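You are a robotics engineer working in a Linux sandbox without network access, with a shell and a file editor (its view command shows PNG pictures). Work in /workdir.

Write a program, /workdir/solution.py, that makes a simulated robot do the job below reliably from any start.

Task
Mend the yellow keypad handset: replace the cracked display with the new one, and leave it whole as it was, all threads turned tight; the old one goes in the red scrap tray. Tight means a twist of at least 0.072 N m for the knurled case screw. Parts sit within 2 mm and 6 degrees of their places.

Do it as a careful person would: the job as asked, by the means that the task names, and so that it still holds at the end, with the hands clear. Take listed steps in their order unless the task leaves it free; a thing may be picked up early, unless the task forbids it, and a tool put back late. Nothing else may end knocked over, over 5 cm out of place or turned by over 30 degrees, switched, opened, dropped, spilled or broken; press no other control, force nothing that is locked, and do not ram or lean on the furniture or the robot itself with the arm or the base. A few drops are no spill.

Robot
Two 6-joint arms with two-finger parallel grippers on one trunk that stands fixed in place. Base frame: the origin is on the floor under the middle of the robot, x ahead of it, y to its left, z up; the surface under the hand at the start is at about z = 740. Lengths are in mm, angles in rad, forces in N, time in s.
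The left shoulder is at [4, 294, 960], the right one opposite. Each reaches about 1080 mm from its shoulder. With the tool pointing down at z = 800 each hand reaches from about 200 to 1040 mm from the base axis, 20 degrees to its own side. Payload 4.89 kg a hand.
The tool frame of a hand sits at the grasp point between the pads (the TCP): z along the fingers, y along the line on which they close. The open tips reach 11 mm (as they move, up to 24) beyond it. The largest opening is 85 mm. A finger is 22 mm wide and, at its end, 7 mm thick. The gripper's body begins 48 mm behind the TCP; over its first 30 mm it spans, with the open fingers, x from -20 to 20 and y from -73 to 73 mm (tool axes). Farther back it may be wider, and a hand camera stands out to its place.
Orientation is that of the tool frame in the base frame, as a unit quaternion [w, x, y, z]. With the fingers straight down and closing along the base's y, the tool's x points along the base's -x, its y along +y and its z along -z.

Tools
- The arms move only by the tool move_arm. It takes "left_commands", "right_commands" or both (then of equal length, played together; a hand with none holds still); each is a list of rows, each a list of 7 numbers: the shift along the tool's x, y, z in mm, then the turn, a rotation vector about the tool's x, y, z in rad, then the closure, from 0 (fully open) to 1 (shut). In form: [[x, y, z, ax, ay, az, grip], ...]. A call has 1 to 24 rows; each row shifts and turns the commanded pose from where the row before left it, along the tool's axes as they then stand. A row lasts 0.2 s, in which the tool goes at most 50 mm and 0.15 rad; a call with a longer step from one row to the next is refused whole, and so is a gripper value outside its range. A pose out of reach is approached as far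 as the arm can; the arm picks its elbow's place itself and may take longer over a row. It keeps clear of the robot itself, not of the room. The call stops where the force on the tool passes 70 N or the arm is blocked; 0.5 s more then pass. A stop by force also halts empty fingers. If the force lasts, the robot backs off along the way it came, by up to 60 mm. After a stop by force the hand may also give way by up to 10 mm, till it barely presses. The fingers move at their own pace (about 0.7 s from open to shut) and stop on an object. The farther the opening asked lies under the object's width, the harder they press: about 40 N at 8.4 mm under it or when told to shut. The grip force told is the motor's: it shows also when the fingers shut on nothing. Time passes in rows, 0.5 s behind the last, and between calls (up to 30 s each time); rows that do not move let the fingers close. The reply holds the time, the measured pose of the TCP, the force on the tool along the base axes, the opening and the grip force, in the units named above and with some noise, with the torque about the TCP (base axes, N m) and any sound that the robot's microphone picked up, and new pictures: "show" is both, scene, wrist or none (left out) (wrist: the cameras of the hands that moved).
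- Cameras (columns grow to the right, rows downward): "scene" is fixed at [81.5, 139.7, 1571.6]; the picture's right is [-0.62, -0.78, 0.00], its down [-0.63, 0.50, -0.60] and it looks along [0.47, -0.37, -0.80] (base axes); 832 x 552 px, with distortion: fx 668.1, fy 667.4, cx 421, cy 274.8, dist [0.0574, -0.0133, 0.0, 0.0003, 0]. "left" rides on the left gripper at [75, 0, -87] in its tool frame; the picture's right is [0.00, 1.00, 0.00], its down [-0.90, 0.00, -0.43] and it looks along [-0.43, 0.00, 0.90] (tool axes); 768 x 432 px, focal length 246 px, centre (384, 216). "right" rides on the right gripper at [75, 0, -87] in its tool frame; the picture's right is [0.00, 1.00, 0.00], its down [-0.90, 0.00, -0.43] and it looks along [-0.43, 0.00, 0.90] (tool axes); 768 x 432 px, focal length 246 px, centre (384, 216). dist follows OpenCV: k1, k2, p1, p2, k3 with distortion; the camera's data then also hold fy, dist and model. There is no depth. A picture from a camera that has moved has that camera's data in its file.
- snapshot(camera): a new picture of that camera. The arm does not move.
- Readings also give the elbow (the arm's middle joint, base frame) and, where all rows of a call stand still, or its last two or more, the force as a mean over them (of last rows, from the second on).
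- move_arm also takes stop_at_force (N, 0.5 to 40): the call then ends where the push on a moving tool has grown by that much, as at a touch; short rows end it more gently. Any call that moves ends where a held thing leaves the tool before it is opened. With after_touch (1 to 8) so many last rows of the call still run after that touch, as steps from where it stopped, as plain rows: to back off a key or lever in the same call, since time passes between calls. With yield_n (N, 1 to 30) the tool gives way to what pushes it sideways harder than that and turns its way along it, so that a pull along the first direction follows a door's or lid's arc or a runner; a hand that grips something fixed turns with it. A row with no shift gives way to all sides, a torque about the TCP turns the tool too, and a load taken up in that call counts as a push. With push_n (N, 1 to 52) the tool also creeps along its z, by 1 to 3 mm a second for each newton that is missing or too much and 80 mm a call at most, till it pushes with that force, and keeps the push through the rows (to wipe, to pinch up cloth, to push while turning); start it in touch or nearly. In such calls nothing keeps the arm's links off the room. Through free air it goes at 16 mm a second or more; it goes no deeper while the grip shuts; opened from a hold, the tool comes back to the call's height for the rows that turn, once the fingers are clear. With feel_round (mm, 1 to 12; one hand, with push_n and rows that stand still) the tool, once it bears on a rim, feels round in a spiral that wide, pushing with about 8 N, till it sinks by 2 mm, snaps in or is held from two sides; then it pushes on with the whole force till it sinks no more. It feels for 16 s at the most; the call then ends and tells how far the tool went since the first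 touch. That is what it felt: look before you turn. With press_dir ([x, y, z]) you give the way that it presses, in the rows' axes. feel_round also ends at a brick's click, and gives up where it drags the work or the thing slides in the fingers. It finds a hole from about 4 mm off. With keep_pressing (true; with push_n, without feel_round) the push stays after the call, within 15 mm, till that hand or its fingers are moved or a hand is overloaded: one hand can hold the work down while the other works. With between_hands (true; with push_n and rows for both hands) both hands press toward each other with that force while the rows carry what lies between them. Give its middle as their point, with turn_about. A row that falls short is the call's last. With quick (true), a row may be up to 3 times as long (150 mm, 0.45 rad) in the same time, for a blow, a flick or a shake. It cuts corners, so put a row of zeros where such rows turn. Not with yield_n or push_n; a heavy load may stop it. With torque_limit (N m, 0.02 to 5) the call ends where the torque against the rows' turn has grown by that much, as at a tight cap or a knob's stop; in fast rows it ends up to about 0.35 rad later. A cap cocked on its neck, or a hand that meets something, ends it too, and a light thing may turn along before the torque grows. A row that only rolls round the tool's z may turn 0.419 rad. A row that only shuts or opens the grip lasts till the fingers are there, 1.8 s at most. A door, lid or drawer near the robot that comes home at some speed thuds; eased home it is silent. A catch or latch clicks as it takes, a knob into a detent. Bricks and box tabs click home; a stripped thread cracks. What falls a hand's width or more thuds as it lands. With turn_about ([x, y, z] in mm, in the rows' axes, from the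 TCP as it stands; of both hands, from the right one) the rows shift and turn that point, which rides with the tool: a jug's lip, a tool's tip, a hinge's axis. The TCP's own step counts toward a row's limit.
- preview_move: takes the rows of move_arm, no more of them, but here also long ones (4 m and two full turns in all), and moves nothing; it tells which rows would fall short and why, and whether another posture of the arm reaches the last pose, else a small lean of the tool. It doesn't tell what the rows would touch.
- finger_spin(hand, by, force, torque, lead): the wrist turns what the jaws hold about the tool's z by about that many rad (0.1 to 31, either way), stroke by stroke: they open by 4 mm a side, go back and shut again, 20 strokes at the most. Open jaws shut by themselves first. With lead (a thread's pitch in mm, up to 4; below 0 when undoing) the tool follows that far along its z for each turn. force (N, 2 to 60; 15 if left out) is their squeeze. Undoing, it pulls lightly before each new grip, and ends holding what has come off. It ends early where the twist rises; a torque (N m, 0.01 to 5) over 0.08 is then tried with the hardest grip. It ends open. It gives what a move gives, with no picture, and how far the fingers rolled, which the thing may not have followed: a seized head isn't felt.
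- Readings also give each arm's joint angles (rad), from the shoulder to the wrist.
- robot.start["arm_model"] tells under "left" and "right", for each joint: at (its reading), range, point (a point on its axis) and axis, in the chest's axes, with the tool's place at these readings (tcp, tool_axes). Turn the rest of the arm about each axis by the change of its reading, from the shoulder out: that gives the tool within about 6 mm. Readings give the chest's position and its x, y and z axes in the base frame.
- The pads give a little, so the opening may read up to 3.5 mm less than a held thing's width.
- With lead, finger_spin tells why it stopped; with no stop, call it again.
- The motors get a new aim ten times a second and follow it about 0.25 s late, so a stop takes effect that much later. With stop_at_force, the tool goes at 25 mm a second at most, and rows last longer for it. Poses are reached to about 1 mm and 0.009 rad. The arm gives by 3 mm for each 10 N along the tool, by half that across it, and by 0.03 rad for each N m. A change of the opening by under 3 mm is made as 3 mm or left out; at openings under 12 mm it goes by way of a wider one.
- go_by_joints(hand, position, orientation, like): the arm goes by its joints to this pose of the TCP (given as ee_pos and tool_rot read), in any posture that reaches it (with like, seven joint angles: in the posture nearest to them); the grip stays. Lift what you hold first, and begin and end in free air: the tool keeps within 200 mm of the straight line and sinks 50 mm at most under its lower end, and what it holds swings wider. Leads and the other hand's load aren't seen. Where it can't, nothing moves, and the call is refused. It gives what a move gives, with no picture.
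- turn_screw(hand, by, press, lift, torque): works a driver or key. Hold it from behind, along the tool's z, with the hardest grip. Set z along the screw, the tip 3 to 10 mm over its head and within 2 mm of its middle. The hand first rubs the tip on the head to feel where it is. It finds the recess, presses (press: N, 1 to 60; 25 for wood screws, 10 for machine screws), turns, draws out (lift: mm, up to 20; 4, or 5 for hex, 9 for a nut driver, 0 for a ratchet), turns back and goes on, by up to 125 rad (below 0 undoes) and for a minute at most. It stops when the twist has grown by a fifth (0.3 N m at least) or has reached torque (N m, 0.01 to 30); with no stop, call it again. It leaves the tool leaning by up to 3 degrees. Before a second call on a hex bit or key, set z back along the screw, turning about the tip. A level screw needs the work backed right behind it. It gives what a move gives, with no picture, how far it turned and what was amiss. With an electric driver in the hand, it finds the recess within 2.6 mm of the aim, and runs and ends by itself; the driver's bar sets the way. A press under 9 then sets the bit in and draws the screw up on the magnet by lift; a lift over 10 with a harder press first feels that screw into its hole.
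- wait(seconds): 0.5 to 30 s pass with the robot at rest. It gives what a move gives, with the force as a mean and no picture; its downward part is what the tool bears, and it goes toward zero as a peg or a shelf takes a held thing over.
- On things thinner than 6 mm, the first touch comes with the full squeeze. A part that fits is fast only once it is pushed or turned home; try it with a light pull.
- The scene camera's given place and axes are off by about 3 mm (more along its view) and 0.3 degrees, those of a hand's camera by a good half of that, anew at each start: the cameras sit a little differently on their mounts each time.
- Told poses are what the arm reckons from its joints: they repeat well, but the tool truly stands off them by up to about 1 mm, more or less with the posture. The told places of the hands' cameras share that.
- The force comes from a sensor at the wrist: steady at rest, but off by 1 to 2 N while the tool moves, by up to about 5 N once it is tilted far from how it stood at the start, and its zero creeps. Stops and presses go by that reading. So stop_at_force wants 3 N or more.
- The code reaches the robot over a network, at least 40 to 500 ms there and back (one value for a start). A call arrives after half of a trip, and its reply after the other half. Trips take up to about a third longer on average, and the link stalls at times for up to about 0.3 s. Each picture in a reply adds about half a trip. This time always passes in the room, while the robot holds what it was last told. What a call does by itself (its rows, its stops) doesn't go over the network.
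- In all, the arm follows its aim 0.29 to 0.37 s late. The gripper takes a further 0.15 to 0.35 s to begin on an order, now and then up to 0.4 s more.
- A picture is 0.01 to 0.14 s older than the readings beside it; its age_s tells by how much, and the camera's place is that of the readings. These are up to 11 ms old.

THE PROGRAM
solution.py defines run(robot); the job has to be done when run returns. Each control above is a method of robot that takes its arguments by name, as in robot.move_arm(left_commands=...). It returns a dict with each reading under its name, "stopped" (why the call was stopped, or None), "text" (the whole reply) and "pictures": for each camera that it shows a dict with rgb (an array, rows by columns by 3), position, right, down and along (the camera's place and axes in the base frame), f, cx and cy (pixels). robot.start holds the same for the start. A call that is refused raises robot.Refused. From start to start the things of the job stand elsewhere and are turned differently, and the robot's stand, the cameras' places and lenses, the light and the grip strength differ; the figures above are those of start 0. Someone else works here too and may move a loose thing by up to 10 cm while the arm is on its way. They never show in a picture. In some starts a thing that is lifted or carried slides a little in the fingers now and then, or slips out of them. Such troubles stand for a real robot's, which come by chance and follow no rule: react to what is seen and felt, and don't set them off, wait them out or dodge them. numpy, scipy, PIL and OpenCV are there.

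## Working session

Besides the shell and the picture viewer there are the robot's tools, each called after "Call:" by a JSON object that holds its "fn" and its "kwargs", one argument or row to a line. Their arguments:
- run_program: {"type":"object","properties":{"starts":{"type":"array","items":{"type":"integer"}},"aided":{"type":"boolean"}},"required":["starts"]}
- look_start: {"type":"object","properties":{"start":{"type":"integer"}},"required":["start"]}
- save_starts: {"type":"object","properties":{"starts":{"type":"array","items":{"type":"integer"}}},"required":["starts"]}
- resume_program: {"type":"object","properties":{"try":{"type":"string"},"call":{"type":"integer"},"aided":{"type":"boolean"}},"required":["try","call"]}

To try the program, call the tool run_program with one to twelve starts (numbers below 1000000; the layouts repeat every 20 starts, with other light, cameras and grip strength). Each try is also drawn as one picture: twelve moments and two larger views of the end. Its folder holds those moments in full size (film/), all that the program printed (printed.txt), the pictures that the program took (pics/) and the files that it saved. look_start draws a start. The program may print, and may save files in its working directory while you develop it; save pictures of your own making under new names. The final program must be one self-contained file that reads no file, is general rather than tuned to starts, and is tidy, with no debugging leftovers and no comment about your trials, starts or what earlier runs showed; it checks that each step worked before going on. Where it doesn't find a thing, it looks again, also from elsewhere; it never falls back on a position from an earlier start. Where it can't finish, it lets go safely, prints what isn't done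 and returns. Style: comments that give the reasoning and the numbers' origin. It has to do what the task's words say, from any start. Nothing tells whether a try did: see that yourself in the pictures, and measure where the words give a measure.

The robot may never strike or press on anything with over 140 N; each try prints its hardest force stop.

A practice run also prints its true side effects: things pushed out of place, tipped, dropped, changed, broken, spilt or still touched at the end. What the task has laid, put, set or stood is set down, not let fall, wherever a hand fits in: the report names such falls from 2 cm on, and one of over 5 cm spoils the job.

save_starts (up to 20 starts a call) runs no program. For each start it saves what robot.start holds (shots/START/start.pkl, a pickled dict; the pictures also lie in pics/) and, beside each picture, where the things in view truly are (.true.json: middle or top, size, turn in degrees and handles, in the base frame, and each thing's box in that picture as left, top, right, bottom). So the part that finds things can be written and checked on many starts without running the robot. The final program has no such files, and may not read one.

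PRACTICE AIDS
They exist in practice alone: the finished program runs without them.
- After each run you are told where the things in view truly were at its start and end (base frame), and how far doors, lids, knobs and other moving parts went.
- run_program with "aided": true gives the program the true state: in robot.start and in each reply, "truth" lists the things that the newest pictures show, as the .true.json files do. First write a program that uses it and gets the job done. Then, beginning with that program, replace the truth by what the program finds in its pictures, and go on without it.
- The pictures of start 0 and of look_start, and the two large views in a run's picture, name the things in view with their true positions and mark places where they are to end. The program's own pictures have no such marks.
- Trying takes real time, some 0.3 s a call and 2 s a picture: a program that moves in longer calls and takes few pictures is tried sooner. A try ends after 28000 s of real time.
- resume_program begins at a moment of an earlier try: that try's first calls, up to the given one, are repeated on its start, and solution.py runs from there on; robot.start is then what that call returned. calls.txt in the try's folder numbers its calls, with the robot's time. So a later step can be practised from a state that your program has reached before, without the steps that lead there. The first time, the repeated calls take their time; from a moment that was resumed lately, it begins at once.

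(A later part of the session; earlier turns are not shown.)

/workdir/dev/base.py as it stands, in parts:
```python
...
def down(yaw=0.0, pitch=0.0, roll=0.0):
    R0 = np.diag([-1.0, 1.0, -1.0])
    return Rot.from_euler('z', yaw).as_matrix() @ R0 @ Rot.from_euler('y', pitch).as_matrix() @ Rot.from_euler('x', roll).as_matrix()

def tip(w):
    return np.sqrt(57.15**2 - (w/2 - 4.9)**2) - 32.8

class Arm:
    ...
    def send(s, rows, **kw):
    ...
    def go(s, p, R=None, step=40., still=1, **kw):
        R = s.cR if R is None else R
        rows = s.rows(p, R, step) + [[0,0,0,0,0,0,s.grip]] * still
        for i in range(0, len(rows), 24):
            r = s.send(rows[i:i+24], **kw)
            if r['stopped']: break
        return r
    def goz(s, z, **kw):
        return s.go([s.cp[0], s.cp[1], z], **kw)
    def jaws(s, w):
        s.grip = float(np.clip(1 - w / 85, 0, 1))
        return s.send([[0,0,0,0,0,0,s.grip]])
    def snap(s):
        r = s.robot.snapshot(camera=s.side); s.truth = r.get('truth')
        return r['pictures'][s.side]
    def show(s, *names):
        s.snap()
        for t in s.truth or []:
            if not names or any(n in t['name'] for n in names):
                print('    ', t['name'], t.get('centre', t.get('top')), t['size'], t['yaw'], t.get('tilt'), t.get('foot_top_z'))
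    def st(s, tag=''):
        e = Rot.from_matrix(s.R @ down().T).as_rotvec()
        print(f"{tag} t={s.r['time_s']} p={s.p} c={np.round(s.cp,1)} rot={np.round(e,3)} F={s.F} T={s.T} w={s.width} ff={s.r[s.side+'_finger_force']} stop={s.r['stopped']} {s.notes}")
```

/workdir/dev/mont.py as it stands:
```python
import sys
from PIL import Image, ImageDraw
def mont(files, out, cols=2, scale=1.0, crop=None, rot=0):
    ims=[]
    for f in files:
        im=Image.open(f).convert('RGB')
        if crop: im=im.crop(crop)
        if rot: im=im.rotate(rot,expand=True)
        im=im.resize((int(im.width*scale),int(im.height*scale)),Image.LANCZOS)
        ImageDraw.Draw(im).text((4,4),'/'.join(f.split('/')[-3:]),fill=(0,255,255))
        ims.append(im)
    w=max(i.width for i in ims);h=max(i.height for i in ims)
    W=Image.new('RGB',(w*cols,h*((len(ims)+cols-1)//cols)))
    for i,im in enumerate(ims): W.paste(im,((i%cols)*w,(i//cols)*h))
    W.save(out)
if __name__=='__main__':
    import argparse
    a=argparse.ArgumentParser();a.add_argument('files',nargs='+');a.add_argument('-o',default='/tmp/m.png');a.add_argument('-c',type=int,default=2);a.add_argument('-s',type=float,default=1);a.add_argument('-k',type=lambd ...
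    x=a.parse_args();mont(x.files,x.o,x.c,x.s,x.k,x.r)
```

Call:
{"fn": "run_program", "kwargs": {
  "starts": [0],
  "aided": true
}}

```text
start 0: the program ran to its end; ended at 67 s after 51 calls; force stops 0; side effects: none; picture: runs/006_start0/film.png
truly, at the start (base frame, mm): new display middle [428.0, -62.0, 754.0], turned -87.0 degrees; display retainer middle [535.0, -210.0, 765.0], turned -90.0 degrees; keypad middle [507.0, -210.0, 771.0], turned -90.0 degrees; yellow front cover middle [535.0, -210.0, 768.0], turned -90.0 degrees; knurled case screw middle [474.0, -210.0, 774.0], turned -90.0 degrees; knurled case screw middle [596.0, -210.0, 774.0], turned -90.0 degrees; cracked display middle [555.0, -210.0, 764.0], turned -90.0 degrees; red scrap tray top [575.0, -390.0, 744.0], turned -90.0 degrees; spares board middle [524.0, 3.0, 749.0], turned -87.0 degrees; module bracket middle [590.0, 159.0, 754.0], turned -90.0 degrees; zoom camera middle [470.0, 159.0, 754.0], turned -90.0 degrees; lens ring middle [525.0, 211.0, 754.0], turned -90.0 degrees; screw block middle [435.0, -360.0, 746.0], turned -90.0 degrees; processor shield middle [415.0, 159.0, 754.0], turned -90.0 degrees; wide camera middle [470.0, 211.0, 754.0], turned -90.0 degrees; camera bezel middle [590.0, 237.0, 754.0], turned -90.0 degrees
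truly, at the end (base frame, mm): new display middle [428.0, -62.0, 754.0], turned -87.0 degrees; display retainer middle [538.0, -228.0, 769.0], turned -109.0 degrees; keypad middle [512.0, -219.0, 773.0], turned -109.0 degrees; yellow front cover middle [538.0, -227.0, 772.0], turned -109.0 degrees; knurled case screw middle [480.0, -208.0, 775.0], turned 40.0 degrees; knurled case screw middle [595.0, -247.0, 782.0], turned 57.0 degrees; cracked display middle [557.0, -234.0, 769.0], turned -109.0 degrees; red scrap tray top [575.0, -390.0, 744.0], turned -90.0 degrees; handset body middle [539.0, -228.0, 766.0], turned -109.0 degrees; screw block middle [435.0, -360.0, 746.0], turned -90.0 degrees; red scrap tray middle [575.0, -390.0, 751.0], turned -90.0 degrees; repair leaflet middle [797.0, -198.0, 873.0], turned -90.0 degrees; sim holder middle [470.0, 263.0, 754.0], turned -90.0 degrees; charging port module middle [415.0, 263.0, 755.0], turned -90.0 degrees; wide camera middle [470.0, 211.0, 754.0], turned -90.0 degrees; vibration motor middle [415.0, 211.0, 755.0], turned -90.0 degrees
[768.0, 781.0]
     knurled case screw [467.0, -210.0, 781.0] [14.0, 14.0, 13.0] 59.0 3 [774.0, 788.0]
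     knurled case screw [589.0, -210.0, 775.0] [14.0, 14.0, 13.0] -90.0 3 [768.0, 781.0]
at screw t=43.0 p=[ 595.2 -209.3  799.9] c=[ 596.  -210.   799.3] rot=[-0.     0.005 -2.597] F=[ 0.4 -0.1 -0.3] T=[0.01 0.05 0.01] w=24.1 ff=0.0 stop=None []
     knurled case screw [467.0, -210.0, 781.0] [14.0, 14.0, 13.0] 59.0 3 [774.0, 788.0]
     knurled case screw [589.0, -210.0, 775.0] [14.0, 14.0, 13.0] -90.0 3 [768.0, 781.0]
grip t=45.8 p=[ 594.9 -208.3  800.1] c=[ 596.  -210.   799.3] rot=[-0.     0.008 -2.599] F=[-0.4   2.88  0.82] T=[ 0.1   0.06 -0.01] w=13.7 ff=39.5 stop=None []
  roll t=47.4 p=[ 593.6 -206.9  800.4] c=[ 596.  -210.   799.3] rot=[ 0.004  0.011 -1.299] F=[-6.1  7.6  3.3] T=[ 0.14  0.3  -0.04] w=13.7 ff=39.4 stop=None []
  roll t=48.9 p=[ 592.9 -209.5  799.4] c=[ 596.  -210.   799.3] rot=[ 0.004  0.008 -0.004] F=[-5.9 -0.4 -0.2] T=[-0.01  0.23 -0.02] w=13.7 ff=39.9 stop=None []
  roll t=50.5 p=[ 595.3 -211.8  801.5] c=[ 596.  -210.   799.3] rot=[0.    0.004 1.303] F=[-3.  -6.3  3.1] T=[-0.13  0.01 -0.01] w=13.7 ff=39.6 stop=None []
  roll t=52.1 p=[ 598.9 -210.2  802. ] c=[ 596.  -210.   799.3] rot=[-0.011 -0.003  2.601] F=[ 9.1 -3.7  2. ] T=[-0.1  -0.09 -0.02] w=13.7 ff=39.7 stop=None []
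 pull t=53.6 p=[ 598.6 -210.2  803.5] c=[ 596.  -210.   801.8] rot=[-0.011 -0.008  2.603] F=[ 8.49 -2.13  0.17] T=[-0.09 -0.16 -0.02] w=13.7 ff=39.2 stop=None []
     knurled case screw [473.0, -209.0, 776.0] [14.0, 14.0, 13.0] 59.0 4 [769.0, 783.0]
     knurled case screw [595.0, -208.0, 779.0] [14.0, 14.0, 13.0] -151.0 4 [772.0, 786.0]
up t=57.1 p=[ 595.4 -209.   830.4] c=[ 596. -210.  830.] rot=[0.008 0.002 0.006] F=[ 0.1  0.4 -1.7] T=[-0.06 -0.04 -0.01] w=13.7 ff=39.6 stop=None []
     knurled case screw [483.0, -210.0, 776.0] [14.0, 14.0, 13.0] 60.0 15 [767.0, 784.0]
     knurled case screw [601.0, -210.0, 806.0] [14.0, 14.0, 13.0] 63.0 14 [797.0, 815.0]
in block t=63.4 p=[ 507.  -280.3  776.9] c=[ 596.  -210.   776.3] rot=[0.01  0.    0.006] F=[0.6 0.3 0.6] T=[-0.05  0.06  0.01] w=0.0 ff=31.9 stop=None []
     knurled case screw [480.0, -208.0, 775.0] [14.0, 14.0, 13.0] 40.0 3 [768.0, 782.0]
     knurled case screw [595.0, -247.0, 782.0] [14.0, 14.0, 13.0] 57.0 3 [775.0, 789.0]
     knurled case screw [480.0, -208.0, 775.0] [14.0, 14.0, 13.0] 40.0 3 [768.0, 782.0]
     knurled case screw [595.0, -247.0, 782.0] [14.0, 14.0, 13.0] 57.0 3 [775.0, 789.0]
```

```bash
cd /workdir; cat runs/006_start0/printed.txt | cut -c1-190 | sed 's/stop=None//; s/knurled case screw//'
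```

```text
at screw t=11.3 p=[ 473.9 -209.7  800.2] c=[ 474.  -210.   799.3] rot=[-0.003  0.003 -2.597] F=[0.5 0.  0.1] T=[-0.01  0.07  0.01] w=24.4 ff=0.0  []
      [474.0, -210.0, 774.0] [14.0, 14.0, 13.0] -90.0 0 [768.0, 781.0]
      [596.0, -210.0, 774.0] [14.0, 14.0, 13.0] -90.0 0 [768.0, 781.0]
grip t=14.0 p=[ 474.  -209.7  800.3] c=[ 474.  -210.   799.3] rot=[-0.003  0.003 -2.597] F=[0.54 0.04 0.06] T=[0.03 0.09 0.02] w=13.7 ff=40.2  []
  roll t=15.5 p=[ 474.1 -209.9  800.4] c=[ 474.  -210.   799.3] rot=[-0.002  0.    -1.301] F=[-0.1  0.  -0.1] T=[-0.01 -0.04  0.03] w=13.7 ff=40.0  []
  roll t=17.1 p=[ 474.1 -209.8  800.6] c=[ 474.  -210.   799.3] rot=[-0.002 -0.002  0.004] F=[0.5 0.5 3.3] T=[-0.08  0.11  0.  ] w=13.7 ff=39.7  []
  roll t=18.6 p=[ 474.  -209.8  800.7] c=[ 474.  -210.   799.3] rot=[ 0.    -0.002  1.303] F=[ 0.  -0.2  3.8] T=[0.   0.04 0.  ] w=13.7 ff=39.7  []
  roll t=20.1 p=[ 473.9 -209.8  801.2] c=[ 474.  -210.   799.3] rot=[ 0.003 -0.003  2.603] F=[ 0.1 -0.2  2.7] T=[-0.04  0.03  0.  ] w=13.7 ff=40.2  []
 pull t=21.7 p=[ 473.9 -209.9  802.1] c=[ 474.  -210.   801.8] rot=[0.003 0.    2.599] F=[ 0.77  0.13 -1.89] T=[-0.03  0.1   0.01] w=13.7 ff=39.8  []
      [474.0, -210.0, 776.0] [14.0, 14.0, 13.0] -153.0 0 [769.0, 782.0]
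      [596.0, -210.0, 774.0] [14.0, 14.0, 13.0] -90.0 0 [768.0, 781.0]
up t=25.4 p=[ 473.6 -209.8  831.2] c=[ 474.  -210.   831.2] rot=[0.004 0.002 0.004] F=[ 0.9  0.4 -0.6] T=[-0.06  0.11 -0.01] w=0.0 ff=29.5 stop=stopped in row 2 (right hand): the held thing 
      [467.0, -210.0, 781.0] [14.0, 14.0, 13.0] 59.0 3 [774.0, 788.0]
      [589.0, -210.0, 775.0] [14.0, 14.0, 13.0] -90.0 3 [768.0, 781.0]
in block t=32.2 p=[ 435.2 -379.8  776.3] c=[ 435.  -380.   776.3] rot=[0.004 0.002 0.004] F=[ 0.7 -0.3  0.1] T=[0.05 0.09 0.01] w=0.0 ff=29.3  []
      [467.0, -210.0, 781.0] [14.0, 14.0, 13.0] 59.0 3 [774.0, 788.0]
      [589.0, -210.0, 775.0] [14.0, 14.0, 13.0] -90.0 3 [768.0, 781.0]
      [467.0, -210.0, 781.0] [14.0, 14.0, 13.0] 59.0 3 [774.0, 788.0]
      [589.0, -210.0, 775.0] [14.0, 14.0, 13.0] -90.0 3 [768.0, 781.0]
at screw t=43.0 p=[ 595.2 -209.3  799.9] c=[ 596.  -210.   799.3] rot=[-0.     0.005 -2.597] F=[ 0.4 -0.1 -0.3] T=[0.01 0.05 0.01] w=24.1 ff=0.0  []
      [467.0, -210.0, 781.0] [14.0, 14.0, 13.0] 59.0 3 [774.0, 788.0]
      [589.0, -210.0, 775.0] [14.0, 14.0, 13.0] -90.0 3 [768.0, 781.0]
grip t=45.8 p=[ 594.9 -208.3  800.1] c=[ 596.  -210.   799.3] rot=[-0.     0.008 -2.599] F=[-0.4   2.88  0.82] T=[ 0.1   0.06 -0.01] w=13.7 ff=39.5  []
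  roll t=47.4 p=[ 593.6 -206.9  800.4] c=[ 596.  -210.   799.3] rot=[ 0.004  0.011 -1.299] F=[-6.1  7.6  3.3] T=[ 0.14  0.3  -0.04] w=13.7 ff=39.4  []
  roll t=48.9 p=[ 592.9 -209.5  799.4] c=[ 596.  -210.   799.3] rot=[ 0.004  0.008 -0.004] F=[-5.9 -0.4 -0.2] T=[-0.01  0.23 -0.02] w=13.7 ff=39.9  []
  roll t=50.5 p=[ 595.3 -211.8  801.5] c=[ 596.  -210.   799.3] rot=[0.    0.004 1.303] F=[-3.  -6.3  3.1] T=[-0.13  0.01 -0.01] w=13.7 ff=39.6  []
  roll t=52.1 p=[ 598.9 -210.2  802. ] c=[ 596.  -210.   799.3] rot=[-0.011 -0.003  2.601] F=[ 9.1 -3.7  2. ] T=[-0.1  -0.09 -0.02] w=13.7 ff=39.7  []
 pull t=53.6 p=[ 598.6 -210.2  803.5] c=[ 596.  -210.   801.8] rot=[-0.011 -0.008  2.603] F=[ 8.49 -2.13  0.17] T=[-0.09 -0.16 -0.02] w=13.7 ff=39.2  []
      [473.0, -209.0, 776.0] [14.0, 14.0, 13.0] 59.0 4 [769.0, 783.0]
      [595.0, -208.0, 779.0] [14.0, 14.0, 13.0] -151.0 4 [772.0, 786.0]
up t=57.1 p=[ 595.4 -209.   830.4] c=[ 596. -210.  830.] rot=[0.008 0.002 0.006] F=[ 0.1  0.4 -1.7] T=[-0.06 -0.04 -0.01] w=13.7 ff=39.6  []
      [483.0, -210.0, 776.0] [14.0, 14.0, 13.0] 60.0 15 [767.0, 784.0]
      [601.0, -210.0, 806.0] [14.0, 14.0, 13.0] 63.0 14 [797.0, 815.0]
in block t=63.4 p=[ 507.  -280.3  776.9] c=[ 596.  -210.   776.3] rot=[0.01  0.    0.006] F=[0.6 0.3 0.6] T=[-0.05  0.06  0.01] w=0.0 ff=31.9  []
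      [480.0, -208.0, 775.0] [14.0, 14.0, 13.0] 40.0 3 [768.0, 782.0]
      [595.0, -247.0, 782.0] [14.0, 14.0, 13.0] 57.0 3 [775.0, 789.0]
      [480.0, -208.0, 775.0] [14.0, 14.0, 13.0] 40.0 3 [768.0, 782.0]
      [595.0, -247.0, 782.0] [14.0, 14.0, 13.0] 57.0 3 [775.0, 789.0]
```

```bash
cd /workdir; for d in runs/*; do echo $d $(stat -c '%y' $d/solution.py | cut -c12-19) $(stat -c '%y' $d/pics/000_left.png | cut -c12-19) $(stat -c '%y' $d/printed.txt | cut -c12-19) $(stat -c '%y' $d/film.png | cut -c12-19); done; stat -c '%n %y' runs/006_start0/pics/*.png | cut -c1-60; grep -o "stop=stopped.*" runs/006_start0/printed.txt; P=runs/006_start0/pics; python3 dev/mont.py $(ls $P/*_right.png | sed -n '2,7p') -o /tmp/a.png -c 2
```

```text
runs/002_start0 09:38:23 00:00:00 09:39:35 00:00:00
runs/003_start0 09:40:45 00:00:00 09:43:12 00:00:00
runs/004_start0 09:44:43 00:00:00 09:48:13 00:00:00
runs/005_start0 09:49:26 00:00:00 09:58:28 00:00:00
runs/006_start0 10:02:22 00:00:00 10:09:58 00:00:00
runs/006_start0/pics/000_left.png 1970-01-01 00:00:00.000000
runs/006_start0/pics/000_right.png 1970-01-01 00:00:00.00000
runs/006_start0/pics/000_scene.png 1970-01-01 00:00:00.00000
runs/006_start0/pics/007_right.png 1970-01-01 00:00:00.00000
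runs/006_start0/pics/017_right.png 1970-01-01 00:00:00.00000
runs/006_start0/pics/021_right.png 1970-01-01 00:00:00.00000
runs/006_start0/pics/023_right.png 1970-01-01 00:00:00.00000
runs/006_start0/pics/025_right.png 1970-01-01 00:00:00.00000
runs/006_start0/pics/028_right.png 1970-01-01 00:00:00.00000
runs/006_start0/pics/031_right.png 1970-01-01 00:00:00.00000
runs/006_start0/pics/038_right.png 1970-01-01 00:00:00.00000
runs/006_start0/pics/047_right.png 1970-01-01 00:00:00.00000
runs/006_start0/pics/051_right.png 1970-01-01 00:00:00.00000
runs/006_start0/pics/053_right.png 1970-01-01 00:00:00.00000
runs/006_start0/pics/055_right.png 1970-01-01 00:00:00.00000
runs/006_start0/pics/058_right.png 1970-01-01 00:00:00.00000
runs/006_start0/pics/061_right.png 1970-01-01 00:00:00.00000
stop=stopped in row 2 (right hand): the held thing left the tool; the commanded pose is now the measured one ['stopped in row 2 (right hand): the held thing left the tool; the commanded pose is now the measured one']
```

View /tmp/a.png

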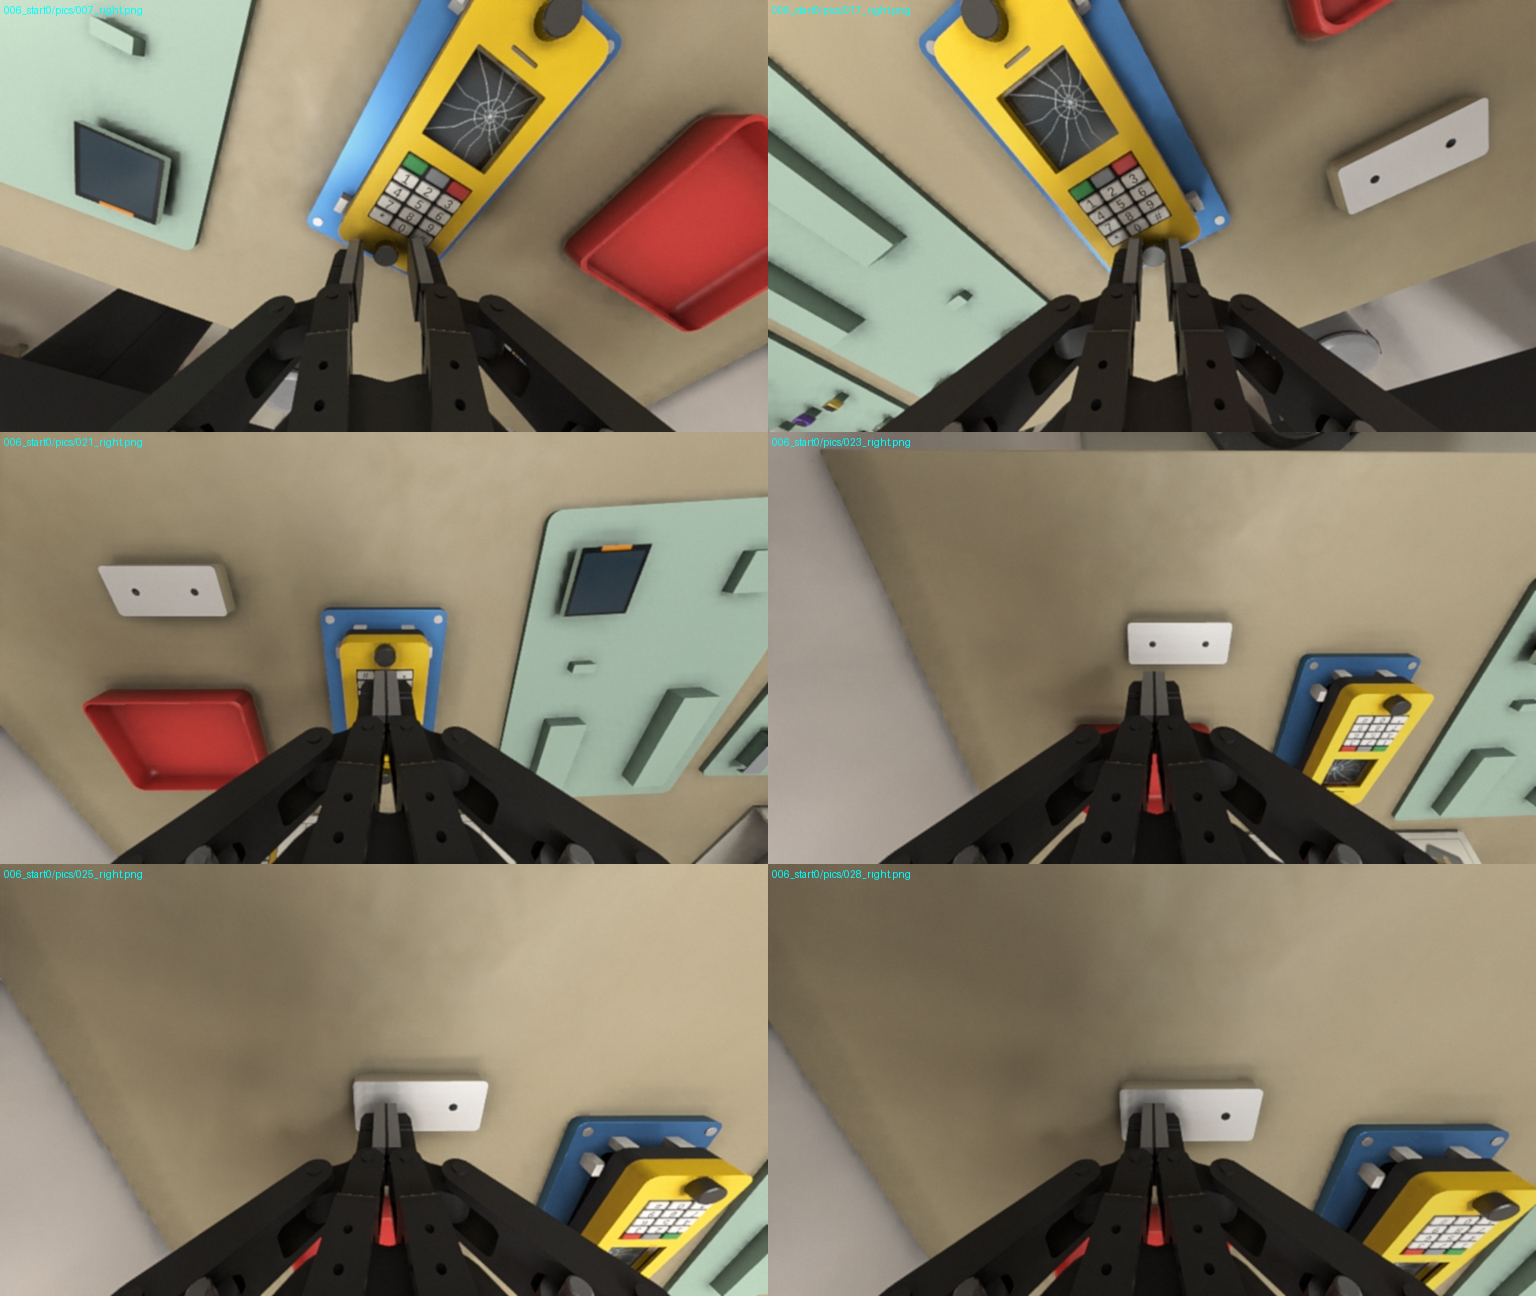

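```bash
cd /workdir; cat > dev/vis.py <<'EOF'
import numpy as np, cv2, json
from PIL import Image
def load(f):
    p = json.load(open(f.replace('.png', '.json')))
    for k in ('position','right','down','along'): p[k] = np.array(p[k], float)
    p['rgb'] = np.array(Image.open(f).convert('RGB'))
    return p
def proj(p, P):
    d = np.asarray(P, float) - p['position']
    z = d @ p['along']
    x, y = d @ p['right'] / z, d @ p['down'] / z
    if 'dist' in p:
        k1,k2,p1,p2,k3 = p['dist']; r2 = x*x+y*y; g = 1+k1*r2+k2*r2**2+k3*r2**3
        x, y = x*g+2*p1*x*y+p2*(r2+2*x*x), y*g+p1*(r2+2*y*y)+2*p2*x*y
    return np.stack([p['cx'] + p['f'] * x - 0.5, p['cy'] + p.get('fy', p['f']) * y - 0.5], -1)
def ortho(p, c, z, yaw=0, half=(80, 50), res=0.2, grid=10):
    # picture rows: +u up ; columns: +v to the left
    u = np.arange(half[0], -half[0]-1e-6, -res); v = np.arange(half[1], -half[1]-1e-6, -res)
    U, V = np.meshgrid(u, v, indexing='ij')
    cs, sn = np.cos(yaw), np.sin(yaw)
    P = np.stack([c[0] + cs*U - sn*V, c[1] + sn*U + cs*V, np.full_like(U, z)], -1)
    px = proj(p, P).astype(np.float32)
    im = cv2.remap(p['rgb'], px[...,0], px[...,1], cv2.INTER_CUBIC)
    if grid:
        ov = im.copy()
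        for a in np.arange(-(half[0]//grid)*grid, half[0]+1, grid):
            r = int(round((half[0]-a)/res)); cv2.line(ov,(0,r),(im.shape[1],r),(255,0,255),1); cv2.putText(im,str(int(a)),(2,r-2),0,0.4,(0,255,255),1)
        for a in np.arange(-(half[1]//grid)*grid, half[1]+1, grid):
            r = int(round((half[1]-a)/res)); cv2.line(ov,(r,0),(r,im.shape[0]),(255,0,255),1); cv2.putText(im,str(int(a)),(r+2,12),0,0.4,(0,255,255),1)
        im = cv2.addWeighted(im,0.75,ov,0.25,0)
    return im
def save(ims, f, axis=1):
    h = max(i.shape[1-axis] for i in ims)
    ims = [np.pad(i, ((0,h-i.shape[0]),(0,4),(0,0)) if axis==1 else ((0,4),(0,h-i.shape[1]),(0,0))) for i in ims]
    Image.fromarray(np.concatenate(ims, axis)).save(f)
EOF
cd dev; python3 -c "
from vis import *
P='../runs/002_start0/pics/'
save([ortho(load(P+f+'_right.png'),(524,3),752,np.radians(3),(155,110),0.3) for f in ('034','012')],'/tmp/a.png')
save([ortho(load(P+f+'_right.png'),(535,-210),773,0,(90,45),0.2) for f in ('015','019','023','027')],'/tmp/b.png')
"
```

```text
(no output)
```

View /tmp/a.png

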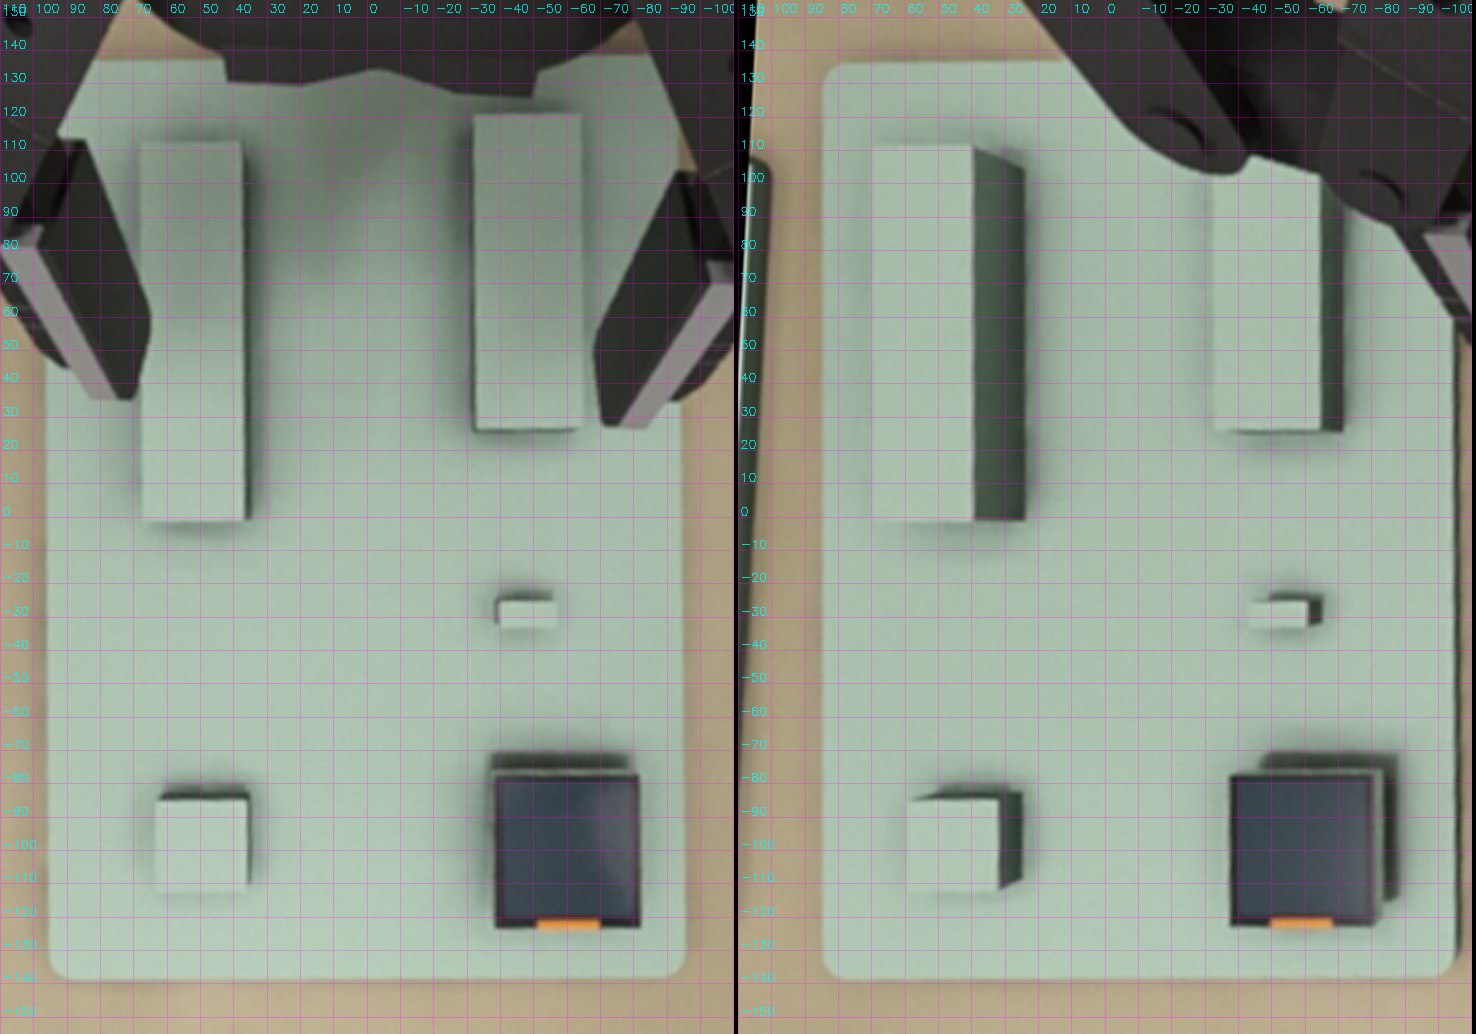

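View /tmp/b.png

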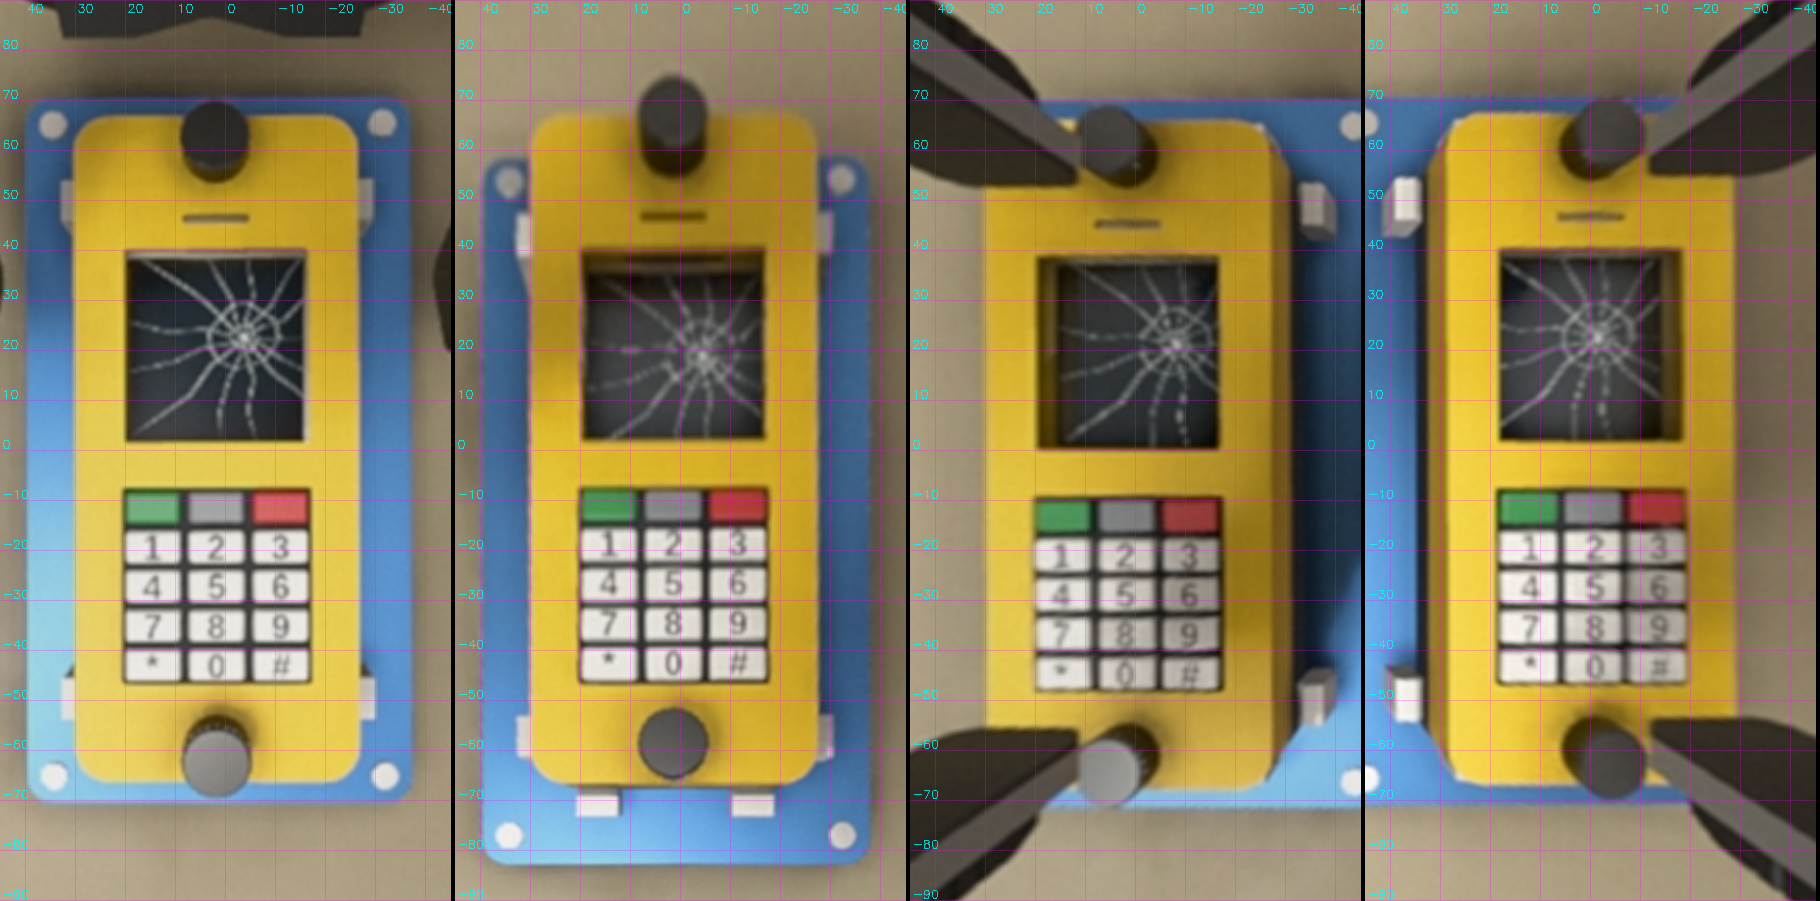

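```bash
cd /workdir; cat >> dev/base.py <<'EOF'

def rollrows(A, dyaw, dz=0, step=0.41):
    n = int(np.ceil(abs(dyaw) / step))
    return [[0, 0, -dz / n, 0, 0, -dyaw / n, A.grip]] * n
def griprow(A, w):
    A.grip = float(np.clip(1 - w / 85, 0, 1))
    return [[0,0,0,0,0,0,A.grip]]
def thing(A, name, near=None):
    c = [t for t in A.truth if t['name'] == name and 'centre' in t]
    if near is not None: c.sort(key=lambda t: np.linalg.norm(np.array(t['centre'][:2]) - near))
    return c[0] if c else None
def board(u, v):
    a = np.radians(3)
    return np.array([524 + np.cos(a)*u - np.sin(a)*v, 3 + np.sin(a)*u + np.cos(a)*v])
EOF
cat > dev/e6.py <<'EOF'
def run(robot):
    L, A = Arm(robot, 'left'), Arm(robot, 'right')
    L.go(L.p + [-100, 200, 0]); 
    first = 2
    for sx, hy in ((474, -380), (596, -340)):
        A.grip = 1 - 22/85
        A.go([sx, -210, 830], down())
        A.send(rollrows(A, -2.6))
        z0 = 774.6 + tip(14)
        A.goz(z0, step=15); A.st('at screw')
        for i in range(12):
            A.send(griprow(A, 0) + rollrows(A, 5.2) + griprow(A, 0)*2); A.st('stroke %d' % i)
            z = A.cp[2]
            if i >= first:
                A.goz(z + 4, step=2, still=3); A.st(' pull'); A.show('case screw', 'cover')
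                c = thing(A, 'yellow front cover')
                if c['foot_top_z'][1] < 774 and c['tilt'] == 0:
                    first = i; break
                A.goz(z, step=2, still=0)
            A.send(griprow(A, 22) + rollrows(A, -5.2, 0.4 if i % 2 else 0.4))
        else:
            return
        A.goz(A.cp[2] + 10, step=5); A.st('up'); A.show('case screw', 'cover')
        A.send(rollrows(A, -2.6))
        A.go([435, hy, 815]); A.snap()
        A.goz(752 + 9 + tip(14), still=0)
        A.goz(752 + tip(14), step=2, stop_at_force=4); A.st('in block'); A.show('case screw')
        A.jaws(24); A.goz(830); A.show('case screw')
    A.grip = 1 - 70/85
    A.go([535, -210, 820]); A.show('cover', 'keypad', 'ear', 'body')
    A.goz(765 + tip(58), step=15); A.st('at cover')
    A.jaws(52); A.st('grip')
    z = A.cp[2]
    for d in (2, 4, 7):
        A.goz(z + d, step=2, still=3); A.st('lift'); A.show('cover', 'keypad', 'ear', 'body')
    b = thing(A, 'handset body') or thing(A, 'cracked display')
    if thing(A, 'cracked display')['centre'][2] > 765: 
        A.goz(z, step=2); A.jaws(70); A.goz(830); return
    A.goz(z + 25, step=5); A.show()
    A.go([*board(54, 50), z + 25], down(np.radians(3)), step=25); A.snap()
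    A.goz(z - 4, step=8, still=0)
    A.goz(z - 16, step=2, stop_at_force=4); A.st('cover down')
    A.jaws(70); A.goz(830); A.show('cover')
    A.grip = 0
    for c, R in [([535, -210, 900], down(0, 0.444)), ([535-75, -210, 885], down(0, 0)), ([535, -210-75, 885], down(np.pi/2, 0))]:
        A.go(np.array(c) - R @ np.array([75, 0, -87.]), R); A.st('view'); A.show()
EOF
cat dev/base.py dev/e6.py > solution.py
```

```text
(no output)
```

Call:
{"fn": "run_program", "kwargs": {
  "starts": [0],
  "aided": true
}}

```text
start 0: the program ran to its end; ended at 195 s after 96 calls; force stops 0; side effects: none; picture: runs/007_start0/film.png
truly, at the start (base frame, mm): new display middle [428.0, -62.0, 754.0], turned -87.0 degrees; display retainer middle [535.0, -210.0, 765.0], turned -90.0 degrees; keypad middle [507.0, -210.0, 771.0], turned -90.0 degrees; yellow front cover middle [535.0, -210.0, 768.0], turned -90.0 degrees; knurled case screw middle [474.0, -210.0, 774.0], turned -90.0 degrees; knurled case screw middle [596.0, -210.0, 774.0], turned -90.0 degrees; cracked display middle [555.0, -210.0, 764.0], turned -90.0 degrees; red scrap tray top [575.0, -390.0, 744.0], turned -90.0 degrees; spares board middle [524.0, 3.0, 749.0], turned -87.0 degrees; module bracket middle [590.0, 159.0, 754.0], turned -90.0 degrees; zoom camera middle [470.0, 159.0, 754.0], turned -90.0 degrees; lens ring middle [525.0, 211.0, 754.0], turned -90.0 degrees; screw block middle [435.0, -360.0, 746.0], turned -90.0 degrees; processor shield middle [415.0, 159.0, 754.0], turned -90.0 degrees; wide camera middle [470.0, 211.0, 754.0], turned -90.0 degrees; camera bezel middle [590.0, 237.0, 754.0], turned -90.0 degrees
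truly, at the end (base frame, mm): new display middle [428.0, -62.0, 754.0], turned -87.0 degrees; display retainer middle [535.0, -210.0, 765.0], turned -90.0 degrees; keypad middle [507.0, -210.0, 771.0], turned -90.0 degrees; earpiece capsule middle [582.0, -209.0, 769.0], turned -90.0 degrees; yellow front cover middle [572.0, 57.0, 755.0], turned -87.0 degrees; knurled case screw middle [435.0, -380.0, 753.0], turned 46.0 degrees; knurled case screw middle [435.0, -340.0, 753.0], turned 46.0 degrees; cracked display middle [555.0, -210.0, 764.0], turned -90.0 degrees; red scrap tray top [575.0, -390.0, 744.0], turned -90.0 degrees; handset body middle [535.0, -210.0, 762.0], turned -90.0 degrees; screw block middle [435.0, -360.0, 746.0], turned -90.0 degrees; red scrap tray middle [575.0, -390.0, 751.0], turned -90.0 degrees; spares board middle [524.0, 3.0, 749.0], turned -87.0 degrees; repair leaflet middle [797.0, -198.0, 873.0], turned -90.0 degrees; sim holder middle [470.0, 263.0, 754.0], turned -90.0 degrees; charging port module middle [415.0, 263.0, 755.0], turned -90.0 degrees
w front cover [572.0, 57.0, 755.0] [58.0, 136.0, 11.0] -87.0 0 [749.0, 761.0]
     knurled case screw [435.0, -380.0, 753.0] [14.0, 14.0, 13.0] 46.0 0 [746.0, 759.0]
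     knurled case screw [435.0, -340.0, 753.0] [14.0, 14.0, 13.0] 46.0 0 [746.0, 759.0]
     cracked display [555.0, -210.0, 764.0] [44.0, 46.0, 4.0] -90.0 0 [762.0, 766.0]
     red scrap tray [575.0, -390.0, 744.0] [120.0, 100.0] -90.0 None None
     handset body [535.0, -210.0, 762.0] [58.0, 136.0, 20.0] -90.0 0 [752.0, 772.0]
     screw block [435.0, -360.0, 746.0] [76.0, 34.0, 12.0] -90.0 0 [740.0, 752.0]
     red scrap tray [575.0, -390.0, 751.0] [130.0, 110.0, 22.0] -90.0 0 [740.0, 762.0]
     spares board [524.0, 3.0, 749.0] [200.0, 290.0, 19.0] -87.0 0 [740.0, 759.0]
     repair leaflet [797.0, -198.0, 873.0] [420.0, 193.0, 265.0] -90.0 0 [740.0, 1005.0]
     sim holder [470.0, 263.0, 754.0] [12.0, 14.0, 5.0] -90.0 0 [752.0, 757.0]
     charging port module [415.0, 263.0, 755.0] [16.0, 14.0, 6.0] -90.0 0 [752.0, 758.0]
view t=194.3 p=[ 534.  -208.3  799. ] c=[ 535. -210.  798.] rot=[-0.002  0.004  1.585] F=[ 0.3 -0.2  0.1] T=[0.03 0.03 0.01] w=85.1 ff=0.0 stop=None []
     new display [428.0, -62.0, 754.0] [44.0, 46.0, 4.0] -87.0 0 [752.0, 756.0]
     display retainer [535.0, -210.0, 765.0] [50.0, 106.0, 6.0] -90.0 0 [762.0, 768.0]
     keypad [507.0, -210.0, 771.0] [42.0, 42.0, 7.0] -90.0 0 [767.0, 774.0]
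     earpiece capsule [582.0, -209.0, 769.0] [22.0, 8.0, 4.0] -90.0 0 [767.0, 771.0]
     yellow front cover [572.0, 57.0, 755.0] [58.0, 136.0, 11.0] -87.0 0 [749.0, 761.0]
     knurled case screw [435.0, -380.0, 753.0] [14.0, 14.0, 13.0] 46.0 0 [746.0, 759.0]
     knurled case screw [435.0, -340.0, 753.0] [14.0, 14.0, 13.0] 46.0 0 [746.0, 759.0]
     cracked display [555.0, -210.0, 764.0] [44.0, 46.0, 4.0] -90.0 0 [762.0, 766.0]
     red scrap tray [575.0, -390.0, 744.0] [120.0, 100.0] -90.0 None None
     handset body [535.0, -210.0, 762.0] [58.0, 136.0, 20.0] -90.0 0 [752.0, 772.0]
     screw block [435.0, -360.0, 746.0] [76.0, 34.0, 12.0] -90.0 0 [740.0, 752.0]
     red scrap tray [575.0, -390.0, 751.0] [130.0, 110.0, 22.0] -90.0 0 [740.0, 762.0]
     spares board [524.0, 3.0, 749.0] [200.0, 290.0, 19.0] -87.0 0 [740.0, 759.0]
     repair leaflet [797.0, -198.0, 873.0] [420.0, 193.0, 265.0] -90.0 0 [740.0, 1005.0]
     sim holder [470.0, 263.0, 754.0] [12.0, 14.0, 5.0] -90.0 0 [752.0, 757.0]
     charging port module [415.0, 263.0, 755.0] [16.0, 14.0, 6.0] -90.0 0 [752.0, 758.0]
```

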